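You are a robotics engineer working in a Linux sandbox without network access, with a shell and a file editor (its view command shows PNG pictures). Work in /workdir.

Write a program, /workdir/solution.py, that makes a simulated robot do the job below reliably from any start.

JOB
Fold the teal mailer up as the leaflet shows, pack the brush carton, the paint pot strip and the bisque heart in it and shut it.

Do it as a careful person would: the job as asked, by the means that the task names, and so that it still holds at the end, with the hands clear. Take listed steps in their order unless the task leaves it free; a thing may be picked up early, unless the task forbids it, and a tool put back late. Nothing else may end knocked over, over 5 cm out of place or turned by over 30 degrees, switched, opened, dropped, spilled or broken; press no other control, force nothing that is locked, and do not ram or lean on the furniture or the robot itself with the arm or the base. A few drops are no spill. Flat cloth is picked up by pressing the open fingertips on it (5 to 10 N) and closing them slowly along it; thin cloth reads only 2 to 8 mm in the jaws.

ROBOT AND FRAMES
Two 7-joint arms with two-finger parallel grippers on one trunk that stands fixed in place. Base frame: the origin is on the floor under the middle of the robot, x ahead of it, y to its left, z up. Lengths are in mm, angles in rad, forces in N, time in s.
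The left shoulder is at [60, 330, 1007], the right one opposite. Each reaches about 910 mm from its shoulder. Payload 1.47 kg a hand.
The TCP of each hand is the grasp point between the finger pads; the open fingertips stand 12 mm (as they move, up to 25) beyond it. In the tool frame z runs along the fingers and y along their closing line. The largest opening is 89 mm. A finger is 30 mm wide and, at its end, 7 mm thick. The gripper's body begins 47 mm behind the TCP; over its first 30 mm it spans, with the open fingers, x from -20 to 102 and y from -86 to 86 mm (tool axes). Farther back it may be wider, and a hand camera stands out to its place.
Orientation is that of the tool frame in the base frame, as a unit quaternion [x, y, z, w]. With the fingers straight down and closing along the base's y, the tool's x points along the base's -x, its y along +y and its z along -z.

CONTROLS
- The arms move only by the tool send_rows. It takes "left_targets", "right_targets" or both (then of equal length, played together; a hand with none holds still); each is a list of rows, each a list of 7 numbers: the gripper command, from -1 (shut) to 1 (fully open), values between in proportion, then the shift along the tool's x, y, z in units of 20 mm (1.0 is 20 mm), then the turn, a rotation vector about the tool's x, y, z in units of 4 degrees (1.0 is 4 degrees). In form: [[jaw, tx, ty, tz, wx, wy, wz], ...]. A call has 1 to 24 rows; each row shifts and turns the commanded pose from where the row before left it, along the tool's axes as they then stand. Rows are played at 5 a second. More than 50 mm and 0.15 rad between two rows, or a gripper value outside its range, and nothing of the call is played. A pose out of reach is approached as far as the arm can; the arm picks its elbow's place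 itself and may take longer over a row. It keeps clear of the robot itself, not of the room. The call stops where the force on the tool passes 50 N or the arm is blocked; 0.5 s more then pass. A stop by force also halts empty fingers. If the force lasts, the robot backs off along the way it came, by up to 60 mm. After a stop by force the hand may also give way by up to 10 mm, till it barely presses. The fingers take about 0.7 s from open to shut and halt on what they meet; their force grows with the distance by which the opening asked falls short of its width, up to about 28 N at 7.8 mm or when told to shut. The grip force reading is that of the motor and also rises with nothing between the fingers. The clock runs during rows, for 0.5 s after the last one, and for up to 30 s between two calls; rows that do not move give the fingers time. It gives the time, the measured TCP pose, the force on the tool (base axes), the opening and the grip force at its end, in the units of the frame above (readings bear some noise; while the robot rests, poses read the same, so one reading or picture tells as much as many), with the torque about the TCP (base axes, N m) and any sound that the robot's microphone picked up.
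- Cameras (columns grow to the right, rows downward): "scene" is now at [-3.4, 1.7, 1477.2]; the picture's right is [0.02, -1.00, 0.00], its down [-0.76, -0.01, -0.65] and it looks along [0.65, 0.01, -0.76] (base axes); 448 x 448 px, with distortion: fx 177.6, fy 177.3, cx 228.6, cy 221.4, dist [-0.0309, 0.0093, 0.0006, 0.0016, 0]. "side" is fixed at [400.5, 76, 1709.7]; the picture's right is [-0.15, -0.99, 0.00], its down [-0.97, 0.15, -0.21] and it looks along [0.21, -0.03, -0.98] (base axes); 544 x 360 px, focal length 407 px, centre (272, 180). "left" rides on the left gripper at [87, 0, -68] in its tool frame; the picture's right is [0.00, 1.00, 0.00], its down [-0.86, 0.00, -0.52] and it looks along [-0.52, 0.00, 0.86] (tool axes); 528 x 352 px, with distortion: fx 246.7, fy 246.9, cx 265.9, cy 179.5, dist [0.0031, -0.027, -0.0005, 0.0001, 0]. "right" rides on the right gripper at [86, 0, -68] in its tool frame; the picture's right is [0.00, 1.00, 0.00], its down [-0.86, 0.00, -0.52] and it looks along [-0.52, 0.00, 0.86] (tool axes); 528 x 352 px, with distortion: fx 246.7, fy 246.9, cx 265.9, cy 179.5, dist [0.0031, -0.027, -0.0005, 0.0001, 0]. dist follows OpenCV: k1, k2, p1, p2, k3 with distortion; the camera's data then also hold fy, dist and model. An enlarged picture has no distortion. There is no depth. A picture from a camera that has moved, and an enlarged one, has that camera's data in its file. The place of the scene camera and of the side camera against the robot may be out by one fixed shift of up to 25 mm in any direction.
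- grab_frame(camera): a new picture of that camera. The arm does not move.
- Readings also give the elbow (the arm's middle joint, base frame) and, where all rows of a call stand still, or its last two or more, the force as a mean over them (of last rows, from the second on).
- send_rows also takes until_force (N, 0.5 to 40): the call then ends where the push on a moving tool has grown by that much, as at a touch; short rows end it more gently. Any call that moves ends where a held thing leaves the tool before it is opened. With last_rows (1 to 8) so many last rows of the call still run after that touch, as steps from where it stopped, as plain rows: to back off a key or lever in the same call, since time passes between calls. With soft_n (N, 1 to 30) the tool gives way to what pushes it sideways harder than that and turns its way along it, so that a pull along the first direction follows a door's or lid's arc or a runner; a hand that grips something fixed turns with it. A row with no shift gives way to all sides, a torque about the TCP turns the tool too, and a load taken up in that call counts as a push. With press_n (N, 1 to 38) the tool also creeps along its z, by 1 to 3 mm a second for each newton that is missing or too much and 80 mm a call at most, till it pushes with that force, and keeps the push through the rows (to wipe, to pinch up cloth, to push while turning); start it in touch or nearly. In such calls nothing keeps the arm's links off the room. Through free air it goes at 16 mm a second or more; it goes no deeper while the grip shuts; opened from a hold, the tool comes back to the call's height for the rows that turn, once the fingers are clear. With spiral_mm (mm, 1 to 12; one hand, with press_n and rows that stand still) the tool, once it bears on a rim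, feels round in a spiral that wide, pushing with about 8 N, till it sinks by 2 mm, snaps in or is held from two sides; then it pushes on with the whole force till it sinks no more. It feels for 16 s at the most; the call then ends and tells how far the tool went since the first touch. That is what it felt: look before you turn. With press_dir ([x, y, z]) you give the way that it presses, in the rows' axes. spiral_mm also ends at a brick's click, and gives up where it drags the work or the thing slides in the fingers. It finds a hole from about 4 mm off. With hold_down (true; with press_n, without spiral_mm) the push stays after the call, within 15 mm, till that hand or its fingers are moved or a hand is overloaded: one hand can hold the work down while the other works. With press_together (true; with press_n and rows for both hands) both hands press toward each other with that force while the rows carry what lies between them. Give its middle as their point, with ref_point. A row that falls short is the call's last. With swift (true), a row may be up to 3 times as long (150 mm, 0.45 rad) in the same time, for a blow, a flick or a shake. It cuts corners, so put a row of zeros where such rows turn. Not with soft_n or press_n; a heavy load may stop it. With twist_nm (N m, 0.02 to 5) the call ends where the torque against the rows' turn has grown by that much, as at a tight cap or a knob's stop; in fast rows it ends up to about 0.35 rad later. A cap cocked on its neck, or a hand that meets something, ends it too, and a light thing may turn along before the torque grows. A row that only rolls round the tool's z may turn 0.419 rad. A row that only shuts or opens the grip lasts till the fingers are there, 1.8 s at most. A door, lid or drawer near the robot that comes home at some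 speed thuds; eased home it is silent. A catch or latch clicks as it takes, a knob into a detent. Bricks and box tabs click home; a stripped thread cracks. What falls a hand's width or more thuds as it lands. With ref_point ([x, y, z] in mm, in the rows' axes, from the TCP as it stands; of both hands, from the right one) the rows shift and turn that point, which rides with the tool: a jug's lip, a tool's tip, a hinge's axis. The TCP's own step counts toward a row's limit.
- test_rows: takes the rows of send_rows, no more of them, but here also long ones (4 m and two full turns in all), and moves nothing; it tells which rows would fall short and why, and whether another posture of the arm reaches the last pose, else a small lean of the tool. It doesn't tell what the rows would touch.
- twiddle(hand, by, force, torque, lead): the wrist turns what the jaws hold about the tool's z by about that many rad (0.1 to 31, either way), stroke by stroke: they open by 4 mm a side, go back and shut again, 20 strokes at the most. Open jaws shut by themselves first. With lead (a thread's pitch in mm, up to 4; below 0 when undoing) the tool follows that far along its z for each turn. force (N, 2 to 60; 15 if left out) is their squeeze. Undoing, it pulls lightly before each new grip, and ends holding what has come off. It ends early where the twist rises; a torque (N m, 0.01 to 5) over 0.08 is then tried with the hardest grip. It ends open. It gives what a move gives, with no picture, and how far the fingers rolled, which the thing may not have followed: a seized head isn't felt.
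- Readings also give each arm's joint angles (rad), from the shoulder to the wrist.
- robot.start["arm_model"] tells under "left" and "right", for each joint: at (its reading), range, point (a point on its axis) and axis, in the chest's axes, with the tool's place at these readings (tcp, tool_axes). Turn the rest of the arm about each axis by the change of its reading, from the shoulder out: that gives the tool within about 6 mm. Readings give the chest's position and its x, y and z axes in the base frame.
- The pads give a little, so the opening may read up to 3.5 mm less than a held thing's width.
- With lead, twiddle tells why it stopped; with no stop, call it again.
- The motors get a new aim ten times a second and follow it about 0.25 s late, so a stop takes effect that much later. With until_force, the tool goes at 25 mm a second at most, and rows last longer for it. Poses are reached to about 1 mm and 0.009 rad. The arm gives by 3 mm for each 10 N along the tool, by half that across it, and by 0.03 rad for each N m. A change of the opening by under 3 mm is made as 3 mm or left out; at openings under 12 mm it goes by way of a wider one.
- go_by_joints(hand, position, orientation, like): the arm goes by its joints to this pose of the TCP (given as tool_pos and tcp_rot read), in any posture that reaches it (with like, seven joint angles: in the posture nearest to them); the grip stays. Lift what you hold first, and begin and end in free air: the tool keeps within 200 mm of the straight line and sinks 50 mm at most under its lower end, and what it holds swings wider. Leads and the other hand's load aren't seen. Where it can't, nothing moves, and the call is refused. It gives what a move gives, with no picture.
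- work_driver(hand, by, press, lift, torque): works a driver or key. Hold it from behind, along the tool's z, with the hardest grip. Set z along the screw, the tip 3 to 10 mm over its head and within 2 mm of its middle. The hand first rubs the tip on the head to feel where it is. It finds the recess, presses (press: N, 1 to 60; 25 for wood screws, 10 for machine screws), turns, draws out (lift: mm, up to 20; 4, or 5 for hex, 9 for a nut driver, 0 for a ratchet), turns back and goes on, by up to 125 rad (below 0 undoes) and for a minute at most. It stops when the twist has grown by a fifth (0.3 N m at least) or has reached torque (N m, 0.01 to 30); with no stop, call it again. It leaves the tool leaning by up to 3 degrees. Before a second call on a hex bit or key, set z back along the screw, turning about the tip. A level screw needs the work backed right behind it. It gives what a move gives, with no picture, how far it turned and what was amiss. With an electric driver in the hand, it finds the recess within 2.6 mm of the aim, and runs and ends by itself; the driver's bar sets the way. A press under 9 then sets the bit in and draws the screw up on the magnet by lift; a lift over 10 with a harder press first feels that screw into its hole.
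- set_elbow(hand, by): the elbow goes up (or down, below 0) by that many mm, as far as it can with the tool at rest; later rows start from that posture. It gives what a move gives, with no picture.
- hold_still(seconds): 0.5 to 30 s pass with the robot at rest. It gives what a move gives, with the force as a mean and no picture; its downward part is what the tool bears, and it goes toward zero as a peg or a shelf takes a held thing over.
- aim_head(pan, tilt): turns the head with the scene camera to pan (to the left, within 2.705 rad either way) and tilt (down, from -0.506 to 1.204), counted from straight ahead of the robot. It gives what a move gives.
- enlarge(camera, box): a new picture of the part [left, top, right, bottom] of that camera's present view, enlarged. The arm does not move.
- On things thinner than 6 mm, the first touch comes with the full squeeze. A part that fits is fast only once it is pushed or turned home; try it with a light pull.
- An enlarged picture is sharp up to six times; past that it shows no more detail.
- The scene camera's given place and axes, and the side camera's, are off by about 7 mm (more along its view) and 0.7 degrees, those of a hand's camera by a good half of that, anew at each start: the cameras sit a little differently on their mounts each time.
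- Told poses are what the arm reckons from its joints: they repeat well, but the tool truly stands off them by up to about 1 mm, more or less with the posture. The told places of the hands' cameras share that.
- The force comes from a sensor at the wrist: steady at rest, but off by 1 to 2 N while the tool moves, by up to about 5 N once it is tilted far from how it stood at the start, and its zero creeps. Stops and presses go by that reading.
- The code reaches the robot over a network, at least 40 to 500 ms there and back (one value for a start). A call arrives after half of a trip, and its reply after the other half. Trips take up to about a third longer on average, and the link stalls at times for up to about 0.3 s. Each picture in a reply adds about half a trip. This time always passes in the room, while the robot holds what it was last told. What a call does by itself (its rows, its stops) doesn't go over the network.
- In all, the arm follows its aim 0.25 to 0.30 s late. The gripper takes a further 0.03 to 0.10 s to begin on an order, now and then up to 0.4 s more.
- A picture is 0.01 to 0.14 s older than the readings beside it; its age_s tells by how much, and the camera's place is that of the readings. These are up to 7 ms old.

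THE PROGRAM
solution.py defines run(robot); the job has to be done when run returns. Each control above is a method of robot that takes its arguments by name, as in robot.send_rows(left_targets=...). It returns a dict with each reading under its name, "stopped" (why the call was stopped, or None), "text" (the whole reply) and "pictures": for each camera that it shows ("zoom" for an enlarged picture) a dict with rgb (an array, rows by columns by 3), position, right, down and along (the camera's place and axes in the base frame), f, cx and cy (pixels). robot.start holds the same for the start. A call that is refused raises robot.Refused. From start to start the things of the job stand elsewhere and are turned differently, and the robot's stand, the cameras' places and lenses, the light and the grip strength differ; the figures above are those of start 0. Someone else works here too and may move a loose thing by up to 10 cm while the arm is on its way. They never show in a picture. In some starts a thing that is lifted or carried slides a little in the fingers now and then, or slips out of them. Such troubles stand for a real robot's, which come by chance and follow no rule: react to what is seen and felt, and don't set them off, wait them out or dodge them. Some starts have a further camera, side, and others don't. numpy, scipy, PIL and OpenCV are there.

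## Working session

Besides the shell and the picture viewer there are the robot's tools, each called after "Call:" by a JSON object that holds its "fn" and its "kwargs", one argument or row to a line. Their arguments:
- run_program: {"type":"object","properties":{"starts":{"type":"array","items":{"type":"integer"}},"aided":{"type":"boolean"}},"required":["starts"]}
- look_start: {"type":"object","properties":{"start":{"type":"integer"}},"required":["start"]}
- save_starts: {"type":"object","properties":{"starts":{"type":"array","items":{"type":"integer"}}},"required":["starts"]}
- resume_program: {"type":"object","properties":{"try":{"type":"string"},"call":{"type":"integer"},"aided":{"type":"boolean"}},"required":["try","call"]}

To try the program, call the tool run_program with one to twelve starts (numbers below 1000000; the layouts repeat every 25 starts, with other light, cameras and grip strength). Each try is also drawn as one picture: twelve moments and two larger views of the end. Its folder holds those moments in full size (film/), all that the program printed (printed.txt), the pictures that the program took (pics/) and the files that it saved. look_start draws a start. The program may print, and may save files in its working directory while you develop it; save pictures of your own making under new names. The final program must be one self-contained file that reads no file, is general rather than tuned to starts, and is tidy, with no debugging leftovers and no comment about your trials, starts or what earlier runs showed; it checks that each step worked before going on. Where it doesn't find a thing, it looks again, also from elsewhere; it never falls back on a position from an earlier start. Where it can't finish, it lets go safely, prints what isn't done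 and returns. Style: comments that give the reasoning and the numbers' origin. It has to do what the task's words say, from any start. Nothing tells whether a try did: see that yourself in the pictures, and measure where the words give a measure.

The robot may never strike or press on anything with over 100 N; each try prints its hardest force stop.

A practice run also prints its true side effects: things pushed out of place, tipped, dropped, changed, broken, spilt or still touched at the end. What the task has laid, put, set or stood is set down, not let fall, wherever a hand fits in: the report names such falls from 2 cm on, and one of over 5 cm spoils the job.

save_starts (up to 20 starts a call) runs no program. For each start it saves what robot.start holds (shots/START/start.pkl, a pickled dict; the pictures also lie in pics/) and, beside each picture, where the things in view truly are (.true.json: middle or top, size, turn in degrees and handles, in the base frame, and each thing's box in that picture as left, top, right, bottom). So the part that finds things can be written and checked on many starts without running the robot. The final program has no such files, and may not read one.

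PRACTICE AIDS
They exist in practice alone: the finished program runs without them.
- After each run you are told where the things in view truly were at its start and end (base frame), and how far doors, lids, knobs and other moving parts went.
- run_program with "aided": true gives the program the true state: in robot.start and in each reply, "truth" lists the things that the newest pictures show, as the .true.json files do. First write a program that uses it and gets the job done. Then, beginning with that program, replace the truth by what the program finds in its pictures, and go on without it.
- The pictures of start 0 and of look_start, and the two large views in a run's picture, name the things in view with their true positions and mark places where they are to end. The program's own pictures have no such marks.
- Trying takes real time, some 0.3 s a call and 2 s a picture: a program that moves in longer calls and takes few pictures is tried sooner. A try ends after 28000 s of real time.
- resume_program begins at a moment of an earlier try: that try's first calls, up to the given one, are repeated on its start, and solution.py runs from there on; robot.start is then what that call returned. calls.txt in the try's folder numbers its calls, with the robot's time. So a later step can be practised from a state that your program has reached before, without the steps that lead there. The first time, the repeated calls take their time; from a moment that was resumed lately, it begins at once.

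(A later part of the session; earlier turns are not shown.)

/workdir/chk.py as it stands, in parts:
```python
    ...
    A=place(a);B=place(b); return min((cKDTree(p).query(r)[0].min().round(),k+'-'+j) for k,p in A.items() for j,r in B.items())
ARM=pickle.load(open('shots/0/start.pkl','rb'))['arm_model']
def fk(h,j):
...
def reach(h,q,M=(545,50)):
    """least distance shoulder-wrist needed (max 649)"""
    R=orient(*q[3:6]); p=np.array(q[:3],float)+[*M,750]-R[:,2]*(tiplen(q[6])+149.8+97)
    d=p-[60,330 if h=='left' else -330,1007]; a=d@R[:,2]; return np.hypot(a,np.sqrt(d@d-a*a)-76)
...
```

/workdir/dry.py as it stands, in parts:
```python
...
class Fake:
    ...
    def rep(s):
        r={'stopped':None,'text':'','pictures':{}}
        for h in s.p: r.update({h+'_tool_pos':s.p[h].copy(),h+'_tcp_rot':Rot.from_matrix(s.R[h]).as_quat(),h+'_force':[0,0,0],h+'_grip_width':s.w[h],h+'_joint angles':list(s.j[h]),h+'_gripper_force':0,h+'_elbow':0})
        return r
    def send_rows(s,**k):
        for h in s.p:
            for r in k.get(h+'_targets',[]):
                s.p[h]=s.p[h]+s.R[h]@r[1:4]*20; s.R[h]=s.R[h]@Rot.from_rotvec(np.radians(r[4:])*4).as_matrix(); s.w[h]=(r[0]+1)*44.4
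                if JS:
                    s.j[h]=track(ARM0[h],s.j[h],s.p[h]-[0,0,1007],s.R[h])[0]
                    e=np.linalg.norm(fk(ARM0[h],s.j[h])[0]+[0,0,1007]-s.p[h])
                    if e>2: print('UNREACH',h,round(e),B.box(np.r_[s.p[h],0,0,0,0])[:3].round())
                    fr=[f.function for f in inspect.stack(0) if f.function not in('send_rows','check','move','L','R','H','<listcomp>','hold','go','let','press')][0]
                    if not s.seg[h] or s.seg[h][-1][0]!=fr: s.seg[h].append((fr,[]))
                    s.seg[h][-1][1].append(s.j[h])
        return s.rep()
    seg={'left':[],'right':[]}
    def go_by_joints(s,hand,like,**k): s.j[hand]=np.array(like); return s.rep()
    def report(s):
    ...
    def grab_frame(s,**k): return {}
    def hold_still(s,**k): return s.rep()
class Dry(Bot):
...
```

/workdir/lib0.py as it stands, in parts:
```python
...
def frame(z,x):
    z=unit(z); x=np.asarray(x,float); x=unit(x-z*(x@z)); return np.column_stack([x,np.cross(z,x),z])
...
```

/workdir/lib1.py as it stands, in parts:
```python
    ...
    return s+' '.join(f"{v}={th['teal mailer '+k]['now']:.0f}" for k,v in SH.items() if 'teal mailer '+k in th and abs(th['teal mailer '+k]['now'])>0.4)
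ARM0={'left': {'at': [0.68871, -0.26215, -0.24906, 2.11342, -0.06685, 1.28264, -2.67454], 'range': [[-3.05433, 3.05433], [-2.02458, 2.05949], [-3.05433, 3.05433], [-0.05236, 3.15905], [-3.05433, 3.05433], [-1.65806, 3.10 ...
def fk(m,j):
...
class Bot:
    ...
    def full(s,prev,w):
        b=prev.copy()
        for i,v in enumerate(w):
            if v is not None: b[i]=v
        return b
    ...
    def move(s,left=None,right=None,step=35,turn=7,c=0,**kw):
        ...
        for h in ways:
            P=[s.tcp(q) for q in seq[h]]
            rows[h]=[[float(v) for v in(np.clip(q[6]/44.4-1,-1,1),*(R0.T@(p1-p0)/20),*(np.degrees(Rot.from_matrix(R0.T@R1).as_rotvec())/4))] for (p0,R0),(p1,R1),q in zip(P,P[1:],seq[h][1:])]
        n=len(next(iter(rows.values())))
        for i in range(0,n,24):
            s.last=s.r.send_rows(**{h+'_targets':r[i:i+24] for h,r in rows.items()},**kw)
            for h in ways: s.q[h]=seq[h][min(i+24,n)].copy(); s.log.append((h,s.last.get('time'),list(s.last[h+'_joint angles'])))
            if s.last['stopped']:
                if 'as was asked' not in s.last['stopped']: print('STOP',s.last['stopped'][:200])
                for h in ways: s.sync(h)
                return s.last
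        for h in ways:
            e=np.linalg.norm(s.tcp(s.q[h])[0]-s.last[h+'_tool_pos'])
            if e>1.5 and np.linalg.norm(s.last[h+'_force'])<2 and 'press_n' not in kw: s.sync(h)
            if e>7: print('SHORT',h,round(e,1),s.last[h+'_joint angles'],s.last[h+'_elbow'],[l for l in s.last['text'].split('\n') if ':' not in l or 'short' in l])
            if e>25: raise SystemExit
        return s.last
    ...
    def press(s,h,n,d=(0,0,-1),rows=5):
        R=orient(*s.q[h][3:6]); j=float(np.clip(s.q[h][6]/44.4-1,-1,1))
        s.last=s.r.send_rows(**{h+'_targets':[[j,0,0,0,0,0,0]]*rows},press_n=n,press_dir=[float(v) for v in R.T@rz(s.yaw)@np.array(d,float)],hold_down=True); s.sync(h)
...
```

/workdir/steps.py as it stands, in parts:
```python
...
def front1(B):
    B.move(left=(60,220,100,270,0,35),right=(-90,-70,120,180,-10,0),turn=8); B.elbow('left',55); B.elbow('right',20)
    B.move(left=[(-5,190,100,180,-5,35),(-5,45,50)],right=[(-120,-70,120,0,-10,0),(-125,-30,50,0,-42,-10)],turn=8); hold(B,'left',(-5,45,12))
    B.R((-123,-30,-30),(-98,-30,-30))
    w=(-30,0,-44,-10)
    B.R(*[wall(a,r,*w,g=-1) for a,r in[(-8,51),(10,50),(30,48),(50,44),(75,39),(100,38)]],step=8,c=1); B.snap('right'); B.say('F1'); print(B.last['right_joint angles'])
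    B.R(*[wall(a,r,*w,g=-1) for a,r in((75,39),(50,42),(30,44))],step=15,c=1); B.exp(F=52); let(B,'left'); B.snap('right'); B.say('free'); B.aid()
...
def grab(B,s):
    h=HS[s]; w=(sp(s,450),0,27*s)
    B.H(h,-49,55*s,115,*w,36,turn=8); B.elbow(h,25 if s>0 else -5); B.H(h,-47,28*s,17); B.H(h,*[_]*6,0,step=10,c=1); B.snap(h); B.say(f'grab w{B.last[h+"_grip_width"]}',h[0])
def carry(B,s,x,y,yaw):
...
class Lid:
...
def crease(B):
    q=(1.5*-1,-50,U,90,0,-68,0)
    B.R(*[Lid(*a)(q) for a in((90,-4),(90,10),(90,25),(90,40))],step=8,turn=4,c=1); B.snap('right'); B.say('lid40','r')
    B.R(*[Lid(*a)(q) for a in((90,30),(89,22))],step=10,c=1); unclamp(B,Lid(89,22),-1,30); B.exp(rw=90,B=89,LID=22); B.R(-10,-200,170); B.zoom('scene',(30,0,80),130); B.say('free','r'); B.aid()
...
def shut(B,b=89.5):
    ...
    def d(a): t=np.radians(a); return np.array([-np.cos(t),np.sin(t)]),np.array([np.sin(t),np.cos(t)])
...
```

View /workdir/v/a.png

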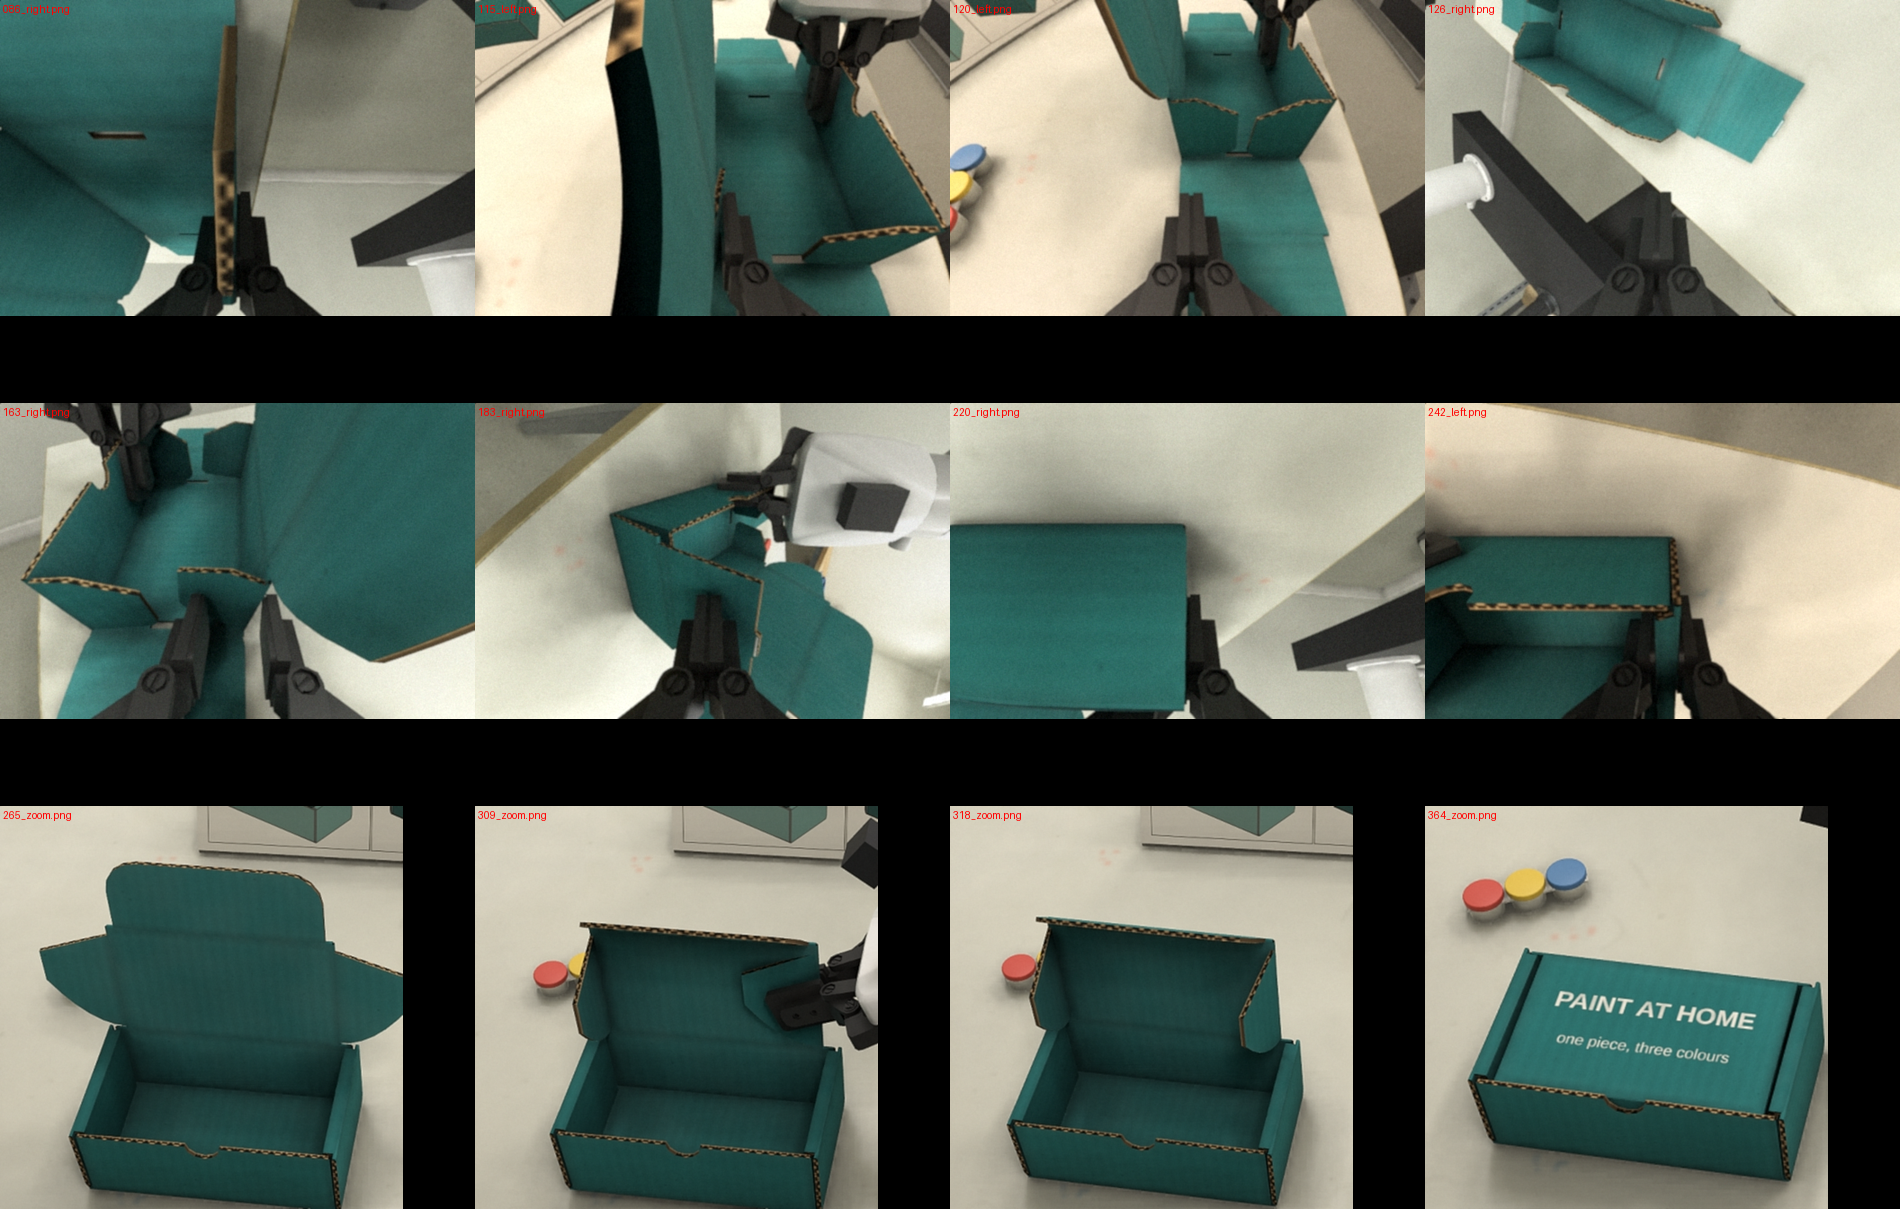

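```bash
mkdir -p /workdir/src /workdir/dev; cd /workdir; df -h . | tail -1; cat > src/p1.py <<'EOF'
"""Fold the teal mailer, pack the three things in it and shut it.

The order is the leaflet's: back and front wall up, ears in, side walls up and
rolled over till their tabs latch, (pack,) wings and tuck flap in, lid shut.
Every step is followed by a look: a jointed model of the mailer is fitted to the
pictures, which gives its place for the next step and the angle of each crease.

Lengths are in mm, angles in degrees, forces in N. The box frame has its origin
on the table under the middle of the mailer's floor, X towards the lid, Y to the
left. Each hand takes its poses in its own version of that frame, which is
mirrored in Y for the right hand, so one routine serves both sides.
"""
import itertools
import re
from collections import namedtuple

import cv2
import numpy as np
from scipy import ndimage, optimize
from scipy.spatial.transform import Rotation


class Failed(Exception):
    """A step did not work."""


# ------------------------------------------------------------------- geometry

X, Y, Z = np.eye(3)

# A hand's pose. x, y, z: the middle between the fingertips. spin: the bearing of
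# the camera's side, not wrapped, since the wrist only turns from about 165 to 500.
# lx, ly: the lean of the gripper's body from upright towards +X and +Y.
# w: the opening. None keeps a value as it is.
Pose = namedtuple("Pose", "x y z spin lx ly w", defaults=[None] * 7)

OPEN = 88.8  # the jaws' widest opening


def unit(vector):
    return np.asarray(vector, float) / np.linalg.norm(vector)


def rotation(axis, degrees=1.0):
    """Matrix of the turn by degrees * |axis| about the axis."""
    return cv2.Rodrigues(np.radians(degrees) * np.asarray(axis, float))[0]


def cos_sin(degrees):
    return np.cos(np.radians(degrees)), np.sin(np.radians(degrees))


def wrap(degrees, period=360):
    return (degrees + period / 2) % period - period / 2


def tool_axes(spin, lx, ly):
    camera_side = np.array([*cos_sin(spin), 0])
    return rotation([-ly, lx, 0]) @ np.column_stack([camera_side, np.cross(-Z, camera_side), -Z])


def attitude(axes, near):
    """The inverse of tool_axes, with the spin that lies nearest to `near`."""
    up = -axes[:, 2]
    lx, ly = up[:2] / max(np.hypot(*up[:2]), 1e-9) * np.degrees(np.arccos(min(up[2], 1)))
    camera_side = rotation([ly, -lx, 0]) @ axes[:, 0]
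    return near + wrap(np.degrees(np.arctan2(camera_side[1], camera_side[0])) - near), lx, ly


def tip_length(w):
    """From the TCP to the fingertips. The fingers swing on 55 mm links, which
    makes this 12 mm when they are open and 25 mm when they are shut."""
    return np.sqrt(55 ** 2 - (w / 2 - 8.9) ** 2) - 29.8


def tool_place(pose):
    """TCP and tool axes of a pose."""
    axes = tool_axes(*pose[3:6])
    return np.array(pose[:3]) - axes[:, 2] * tip_length(pose[6]), axes


def swung(pose, point, axis, degrees):
    """The pose, carried round a hinge."""
    turn = rotation(axis, degrees)
    tip = point + turn @ (np.array(pose[:3]) - point)
    return Pose(*tip, *attitude(turn @ tool_axes(*pose[3:6]), pose[3]), pose[6])


def mirrored(pose, side):
    x, y, z, spin, lx, ly, w = pose
    return Pose(x, y, z, spin, lx, ly, w) if side > 0 else Pose(x, -y, z, 360 - spin, lx, -ly, w)


class Frame(namedtuple("Frame", "x y z yaw")):
    """A level frame, given by its origin and heading in the base frame."""

    def to_base(self, points):
        return np.asarray(points, float) @ rotation(Z, self.yaw).T + self[:3]

    def to_local(self, points):
        return (np.asarray(points, float) - self[:3]) @ rotation(Z, self.yaw)

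    def pose_to_base(self, pose):
        lean = rotation(Z, self.yaw)[:2, :2] @ pose[4:6]
        return Pose(*self.to_base(pose[:3]), pose[3] + self.yaw, *lean, pose[6])

    def pose_to_local(self, pose):
        lean = rotation(Z, -self.yaw)[:2, :2] @ pose[4:6]
        return Pose(*self.to_local(pose[:3]), pose[3] - self.yaw, *lean, pose[6])


# --------------------------------------------------------------- arms and hands

class Arm:
    """One arm's kinematics in the base frame, from the robot's own arm model."""

    SHOULDER, ELBOW, WRIST = 0, 3, 5  # the joints whose points are these places

    def __init__(self, start, name):
        model, chest = start["arm_model"][name], np.array(start["chest axes"])
        self.at = np.array(model["at"])
        self.low, self.high = np.array(model["range"]).T
        self.points = model["point"] @ chest + start["chest position"]
        self.axes = model["axis"] @ chest
        self.tcp = model["tcp"] @ chest + start["chest position"]
        self.tool = (model["tool_axes"] @ chest).T
        self.shoulder = self.points[self.SHOULDER]

    def forward(self, joints):
        """TCP, tool axes, and a point and the direction of each joint's axis."""
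        turn, shift, points, axes = np.eye(3), np.zeros(3), [], []
        for point, axis, angle in zip(self.points, self.axes, np.degrees(joints - self.at)):
            points.append(turn @ point + shift)
            axes.append(turn @ axis)
            turn = turn @ rotation(axis, angle)
            shift = points[-1] - turn @ point
        return turn @ self.tcp + shift, turn @ self.tool, np.array(points), np.array(axes)

    def swivel(self, points):
        """How far the elbow is swung outwards about the line from shoulder to wrist
        (0 is straight up), and that angle's gradient by the elbow's place, in rad/mm."""
        line = unit(points[self.WRIST] - self.shoulder)
        across = unit(np.cross(Z, line))
        up, out = np.cross(line, across), across * np.sign(self.shoulder[1])
        a, b = (points[self.ELBOW] - self.shoulder) @ np.array([out, up]).T
        return np.degrees(np.arctan2(a, b)), (b * out - a * up) / (a * a + b * b)

    def solve(self, joints, pose, swivel):
        """Joint angles in small steps from `joints` to a base-frame pose with the given
        swivel (Newton's method), or None where the pose is out of reach."""
        goal, goal_axes = tool_place(pose)
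        way = [np.array(joints, float)]
        for _ in range(40):
            tcp, tool, points, axes = self.forward(way[-1])
            angle, gradient = self.swivel(points)
            error = np.r_[(goal - tcp) / 300, Rotation.from_matrix(goal_axes @ tool.T).as_rotvec(),
                          np.radians(swivel - angle)]
            if np.abs(error).max() < 2e-3:
                return way
            elbow = np.cross(axes[:3], points[self.ELBOW] - points[:3]) @ gradient
            slope = np.vstack([np.cross(axes, tcp - points).T / 300, axes.T, np.r_[elbow, 0, 0, 0, 0]])
            step = np.linalg.solve(slope.T @ slope + 1e-4 * np.eye(7), slope.T @ error)
            way.append(way[-1] + step * min(1, 0.2 / np.abs(step).max()))
        return None

    def posture(self, pose, swivel):
        """The everyday posture for a nearly upright tool: upper arm forwards, elbow bent,
        wrist not flipped. None if it is out of reach or within 0.15 rad of a joint's limit."""
        side = np.sign(self.shoulder[1])
        roll = np.radians(mirrored(pose, side).spin - 330)  # the last joint's middle is at spin 330
        way = self.solve([0, 0.6, 0, 1.7, 0, 1.1, roll], pose, swivel)
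        if way and (way[-1] > self.low + 0.15).all() and (way[-1] < self.high - 0.15).all():
            return way[-1]
        return None


class Hand:
    """One gripper. It takes and tells poses in its own version of bot.frame."""

    def __init__(self, bot, name):
        self.bot, self.name = bot, name
        self.side = 1 if name == "left" else -1
        self.arm = Arm(bot.reply, name)
        self.holds = False  # whether it is meant to have something in its jaws
        self.aim = Pose(spin=180, w=OPEN)  # the commanded pose, in the base frame
        self.sync()

    def read(self, what):
        return np.array(self.bot.reply[f"{self.name}_{what}"])

    @property
    def width(self):
        return float(self.read("grip_width"))

    @property
    def other(self):
        return self.bot.right if self.side > 0 else self.bot.left

    def to_own(self, pose):
        return mirrored(self.bot.frame.pose_to_local(pose), self.side)

    def to_base(self, pose, after=None):
        """An own pose in the base frame; its gaps are filled from `after`, or the present aim."""
        kept = self.to_own(after or self.aim)
        pose = [old if new is None else new for new, old in zip(pose, kept)]
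        return self.bot.frame.pose_to_base(mirrored(pose, self.side))

    def measured(self, w):
        """The measured pose in the base frame, for an opening w."""
        axes = Rotation.from_quat(self.read("tcp_rot")).as_matrix()
        return Pose(*(self.read("tool_pos") + axes[:, 2] * tip_length(w)), *attitude(axes, self.aim.spin), w)

    @property
    def pose(self):
        return self.to_own(self.aim)

    @property
    def true_pose(self):
        return self.to_own(self.measured(self.width))

    def sync(self):
        self.aim = self.measured(self.aim.w)

    def go(self, *way, **options):
        return self.bot.move({self: way}, **options)

    def jump(self, joints, aim):
        """Go by joints to a base-frame pose."""
        tcp, axes = tool_place(aim)
        self.bot.call("go_by_joints", hand=self.name, position=tcp.tolist(),
                      orientation=Rotation.from_matrix(axes).as_quat().tolist(), like=joints.tolist())
        self.aim = aim

    def set_swivel(self, swivel):
        """Swing the elbow with the tool at rest. Rows let the elbow drift, and some strokes
        need it well out to keep off the joints' limits. Moves by joints don't keep the tool
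        in place, so this goes in steps of about 0.6 rad."""
        joints = self.read("joint angles")
        if abs(self.arm.swivel(self.arm.forward(joints)[2])[0] - swivel) < 8:
            return
        way = self.arm.solve(joints, self.aim, swivel) or [joints]
        for stop in way[1:]:
            if np.abs(stop - joints).max() > (0.05 if stop is way[-1] else 0.55):
                self.jump(stop, self.aim)
                joints = stop

    def press_on(self, pose, force=28):
        """Come down on the pose from above and keep pressing there while the other hand works."""
        self.go(pose._replace(z=pose.z + 12))
        self.go(Pose(z=pose.z - 12), step=3, until_force=15)
        down = tool_axes(*self.aim[3:6]).T @ -Z
        self.bot.call("send_rows", **{self.name + "_targets": [row(self.aim, self.aim)] * 5},
                      press_n=force, press_dir=down.tolist(), hold_down=True)
        self.sync()

    def lift_off(self):
        """End a press. The arm's aim lies some 20 mm below the tool then, so it must rise by more."""
        self.go(Pose(z=self.pose.z + 34), step=12)
        self.sync()

    def balls(self):
        """Balls (x, y, z, radius) that cover the arm and the gripper as they stand."""
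        tcp, axes = tool_place(self.measured(self.width))
        points = self.arm.forward(self.read("joint angles"))[2]
        chain = [points[Arm.SHOULDER], points[Arm.ELBOW], points[Arm.WRIST], tcp - 250 * axes[:, 2]]
        links = np.vstack([np.linspace(a, b, 7) for a, b in zip(chain, chain[1:])])
        gripper = gripper_balls(self.width)
        return np.vstack([np.c_[links, np.full(len(links), 85)],
                          np.c_[gripper[:, :3] @ axes.T + tcp, gripper[:, 3]]])


def gripper_balls(w):
    """Balls that cover the gripper, in the tool frame. Its sizes are those of the robot's
    description: fingers 30 wide, knuckles out to 86, the body from 47 behind the TCP."""
    tip, knuckle = tip_length(w), 45 + 27 * np.sin(np.pi / 2 * w / OPEN)
    balls = [(0, 0, z, 62) for z in range(-100, -260, -30)]  # body and wrist
    balls += [(88, 0, -68, 28), (108, 0, -100, 36), (68, 0, -135, 28)]  # camera and its bracket
    for s in (1, -1):
        base = (0, s * (w / 2 + 8), tip - 52, 22)
        balls += [(x, s * (w / 2 + 6), z, 13) for x in (-7, 7) for z in np.linspace(tip - 5, tip - 45, 5)]
        balls += list(np.linspace(base, (0, s * knuckle, -58, 22), 3)) + [(0, s * 35, -65, 32)]
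    return np.array(balls, float)


def row(start, end):
    """The row of send_rows that leads from one base-frame pose to the next."""
    (p0, axes0), (p1, axes1) = tool_place(start), tool_place(end)
    turn = np.degrees(Rotation.from_matrix(axes0.T @ axes1).as_rotvec())
    return np.r_[np.clip(2 * end[6] / OPEN - 1, -1, 1), axes0.T @ (p1 - p0) / 20, turn / 4].tolist()


class Bot:
    """The robot: its latest readings, its two hands and the frame that they work in."""

    def __init__(self, robot):
        self.robot, self.reply = robot, robot.start
        self.frame = Frame(0, 0, 0, 0)
        self.left, self.right = Hand(self, "left"), Hand(self, "right")
        self.hands = (self.left, self.right)

    def call(self, control, **arguments):
        try:
            self.reply = getattr(self.robot, control)(**arguments)
        except self.robot.Refused as refusal:
            raise Failed(f"the robot refused {control}: {refusal}") from refusal
        return self.reply

    def wait(self, seconds):
        self.call("hold_still", seconds=seconds)

    def both(self, *way, **options):
        """Both hands go the same way, as mirror images."""
        return self.move({hand: way for hand in self.hands}, **options)

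    def move(self, ways, step=35, turn=8, **options):
        """Take hands through their lists of poses, side by side, by at most `step` mm and `turn`
        degrees a row. Tells whether a touch that was asked for (until_force) ended the move."""
        goals = {hand: [hand.aim] for hand in ways}
        for poses in itertools.zip_longest(*ways.values(), fillvalue=Pose()):
            for hand, pose in zip(ways, poses):
                goals[hand].append(hand.to_base(pose, after=goals[hand][-1]))
        legs = np.array(list(goals.values()), float).swapaxes(0, 1)[1:]  # leg, hand, pose
        for _ in range(6):
            stop, legs = self.play(list(ways), legs, step, turn, options)
            if not stop:
                return False
            if "as was asked" in stop:
                return True
            # Card that slides through the open jaws is reported like a lost grip; that is no fault.
            if "left the tool" not in stop or any(hand.holds for hand in ways):
                break
        raise Failed(stop)

    def play(self, hands, legs, step, turn, options):
        """Send the rows for the legs. Gives the reason of a stop, if any, and the legs left."""
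        track, leg_of_row = [np.array([hand.aim for hand in hands])], []
        for number, leg in enumerate(legs):
            need = max(max(np.linalg.norm(d[:3]) / step, abs(d[6]) / max(step, 3),
                           (abs(d[3]) + np.hypot(*d[4:6])) / turn) for d in leg - track[-1])
            count = max(1, int(np.ceil(need - 1e-6)))
            track += list(np.linspace(track[-1], leg, count + 1)[1:])
            leg_of_row += [number] * count
        for first in range(0, len(leg_of_row), 24):  # a call takes 24 rows at most
            part = np.array(track[first:first + 25]).swapaxes(0, 1)
            rows = {hand.name + "_targets": list(map(row, poses, poses[1:])) for hand, poses in zip(hands, part)}
            stop = self.call("send_rows", **rows, **options)["stopped"]
            if stop:
                found = re.search(r"row (\d+)", stop)
                done = min(int(found[1]) if found else 1, part.shape[1] - 1)
                for hand, poses in zip(hands, part):
                    hand.aim = Pose(*poses[done])
                    hand.sync()  # a stop makes the measured pose the commanded one
                return stop, legs[leg_of_row[first + done - 1]:]
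            for hand, poses in zip(hands, part):
                hand.aim = Pose(*poses[-1])
        for hand in hands:
            miss = np.linalg.norm(tool_place(hand.aim)[0] - hand.read("tool_pos"))
            if miss > 1.5 and np.linalg.norm(hand.read("force")) < 2 and "press_n" not in options:
                hand.sync()  # nothing pushes it aside, so this is where the arm's own aim lies
                if miss > 30:
                    raise Failed(f"the {hand.name} hand fell {miss:.0f} mm short")
        return None, legs[:0]
EOF
python3 - <<'EOF'
import pickle,numpy as np,time
exec(open('/workdir/src/p1.py').read())
class R: pass
for s in (0,12,22,18):
    r=R(); r.start=pickle.load(open(f'/workdir/shots/{s}/start.pkl','rb'))
    b=Bot(r); print(r.start['chest position'],r.start['chest axes'])
    for h in b.hands:
        for p in (Pose(540,200,1000,190,0,0,88),Pose(540,375,1000,190,0,0,88),Pose(600,50,1000,450,0,0,88),Pose(480,200,1000,270,0,0,88)):
            t=time.time(); j=h.arm.posture(h.to_base(p),30); print(h.name,p[:4],None if j is None else j.round(2),round(time.time()-t,3))
EOF
```

```text
/dev/vda        252G  1.9G   80G   3% /
[0.1, -0.1, 1007.1] [[1.0, 0.0, 0.0], [0.0, 1.0, 0.0], [0.0, 0.0, 1.0]]
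left (540, 200, 1000, 190) [-1.04  0.44  1.53  1.81 -0.46  1.34 -2.36] 0.004
left (540, 375, 1000, 190) [-1.51  0.44  1.64  1.87 -0.45  1.33 -2.71] 0.003
left (600, 50, 1000, 450) [-0.09  0.63  0.88  1.25 -0.47  1.47  2.31] 0.003
left (480, 200, 1000, 270) [-1.43  0.46  1.94  2.03 -0.44  1.31 -0.91] 0.003
right (540, 200, 1000, 190) [-1.03  0.44  1.53  1.81 -0.46  1.34 -2.36] 0.003
right (540, 375, 1000, 190) [-1.51  0.44  1.64  1.87 -0.45  1.33 -2.71] 0.004
right (600, 50, 1000, 450) [-0.09  0.63  0.88  1.25 -0.47  1.47  2.31] 0.003
right (480, 200, 1000, 270) [-1.43  0.46  1.94  2.03 -0.44  1.32 -0.91] 0.004
[0.1, 0.1, 1006.9] [[1.0, 0.0, 0.0], [0.0, 1.0, 0.0], [0.0, 0.0, 1.0]]
left (540, 200, 1000, 190) [-1.04  0.44  1.53  1.81 -0.46  1.34 -2.36] 0.003
left (540, 375, 1000, 190) [-1.51  0.44  1.64  1.87 -0.45  1.33 -2.71] 0.003
left (600, 50, 1000, 450) [-0.09  0.63  0.88  1.25 -0.47  1.47  2.31] 0.003
left (480, 200, 1000, 270) [-1.43  0.46  1.94  2.03 -0.44  1.32 -0.91] 0.003
right (540, 200, 1000, 190) [-1.04  0.44  1.53  1.81 -0.46  1.34 -2.36] 0.003
right (540, 375, 1000, 190) [-1.51  0.44  1.64  1.87 -0.45  1.33 -2.71] 0.003
right (600, 50, 1000, 450) [-0.09  0.63  0.88  1.25 -0.47  1.47  2.31] 0.003
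right (480, 200, 1000, 270) [-1.43  0.46  1.94  2.03 -0.44  1.32 -0.91] 0.003
[0.0, 0.2, 1007.0] [[1.0, 0.0, 0.0], [0.0, 1.0, 0.0], [0.0, 0.0, 1.0]]
left (540, 200, 1000, 190) [-1.03  0.45  1.53  1.81 -0.46  1.34 -2.36] 0.003
left (540, 375, 1000, 190) [-1.51  0.44  1.64  1.87 -0.45  1.33 -2.71] 0.003
left (600, 50, 1000, 450) [-0.09  0.63  0.88  1.25 -0.47  1.47  2.31] 0.003
left (480, 200, 1000, 270) [-1.43  0.46  1.94  2.03 -0.44  1.32 -0.91] 0.003
right (540, 200, 1000, 190) [-1.04  0.44  1.53  1.81 -0.46  1.34 -2.36] 0.003
right (540, 375, 1000, 190) [-1.51  0.44  1.64  1.87 -0.45  1.33 -2.71] 0.003
right (600, 50, 1000, 450) [-0.09  0.63  0.88  1.25 -0.47  1.47  2.3 ] 0.003
right (480, 200, 1000, 270) [-1.43  0.46  1.94  2.03 -0.44  1.32 -0.91] 0.003
[0.1, -0.1, 1007.1] [[1.0, 0.0, 0.0], [0.0, 1.0, 0.0], [0.0, 0.0, 1.0]]
left (540, 200, 1000, 190) [-1.04  0.44  1.53  1.81 -0.46  1.34 -2.36] 0.003
left (540, 375, 1000, 190) [-1.51  0.44  1.64  1.87 -0.45  1.33 -2.71] 0.003
left (600, 50, 1000, 450) [-0.09  0.63  0.88  1.25 -0.47  1.47  2.31] 0.003
left (480, 200, 1000, 270) [-1.43  0.46  1.94  2.03 -0.44  1.32 -0.91] 0.003
right (540, 200, 1000, 190) [-1.04  0.44  1.53  1.81 -0.46  1.34 -2.36] 0.003
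right (540, 375, 1000, 190) [-1.51  0.44  1.64  1.87 -0.45  1.33 -2.71] 0.003
right (600, 50, 1000, 450) [-0.09  0.63  0.88  1.25 -0.47  1.47  2.31] 0.003
right (480, 200, 1000, 270) [-1.43  0.46  1.94  2.03 -0.44  1.31 -0.91] 0.003
```

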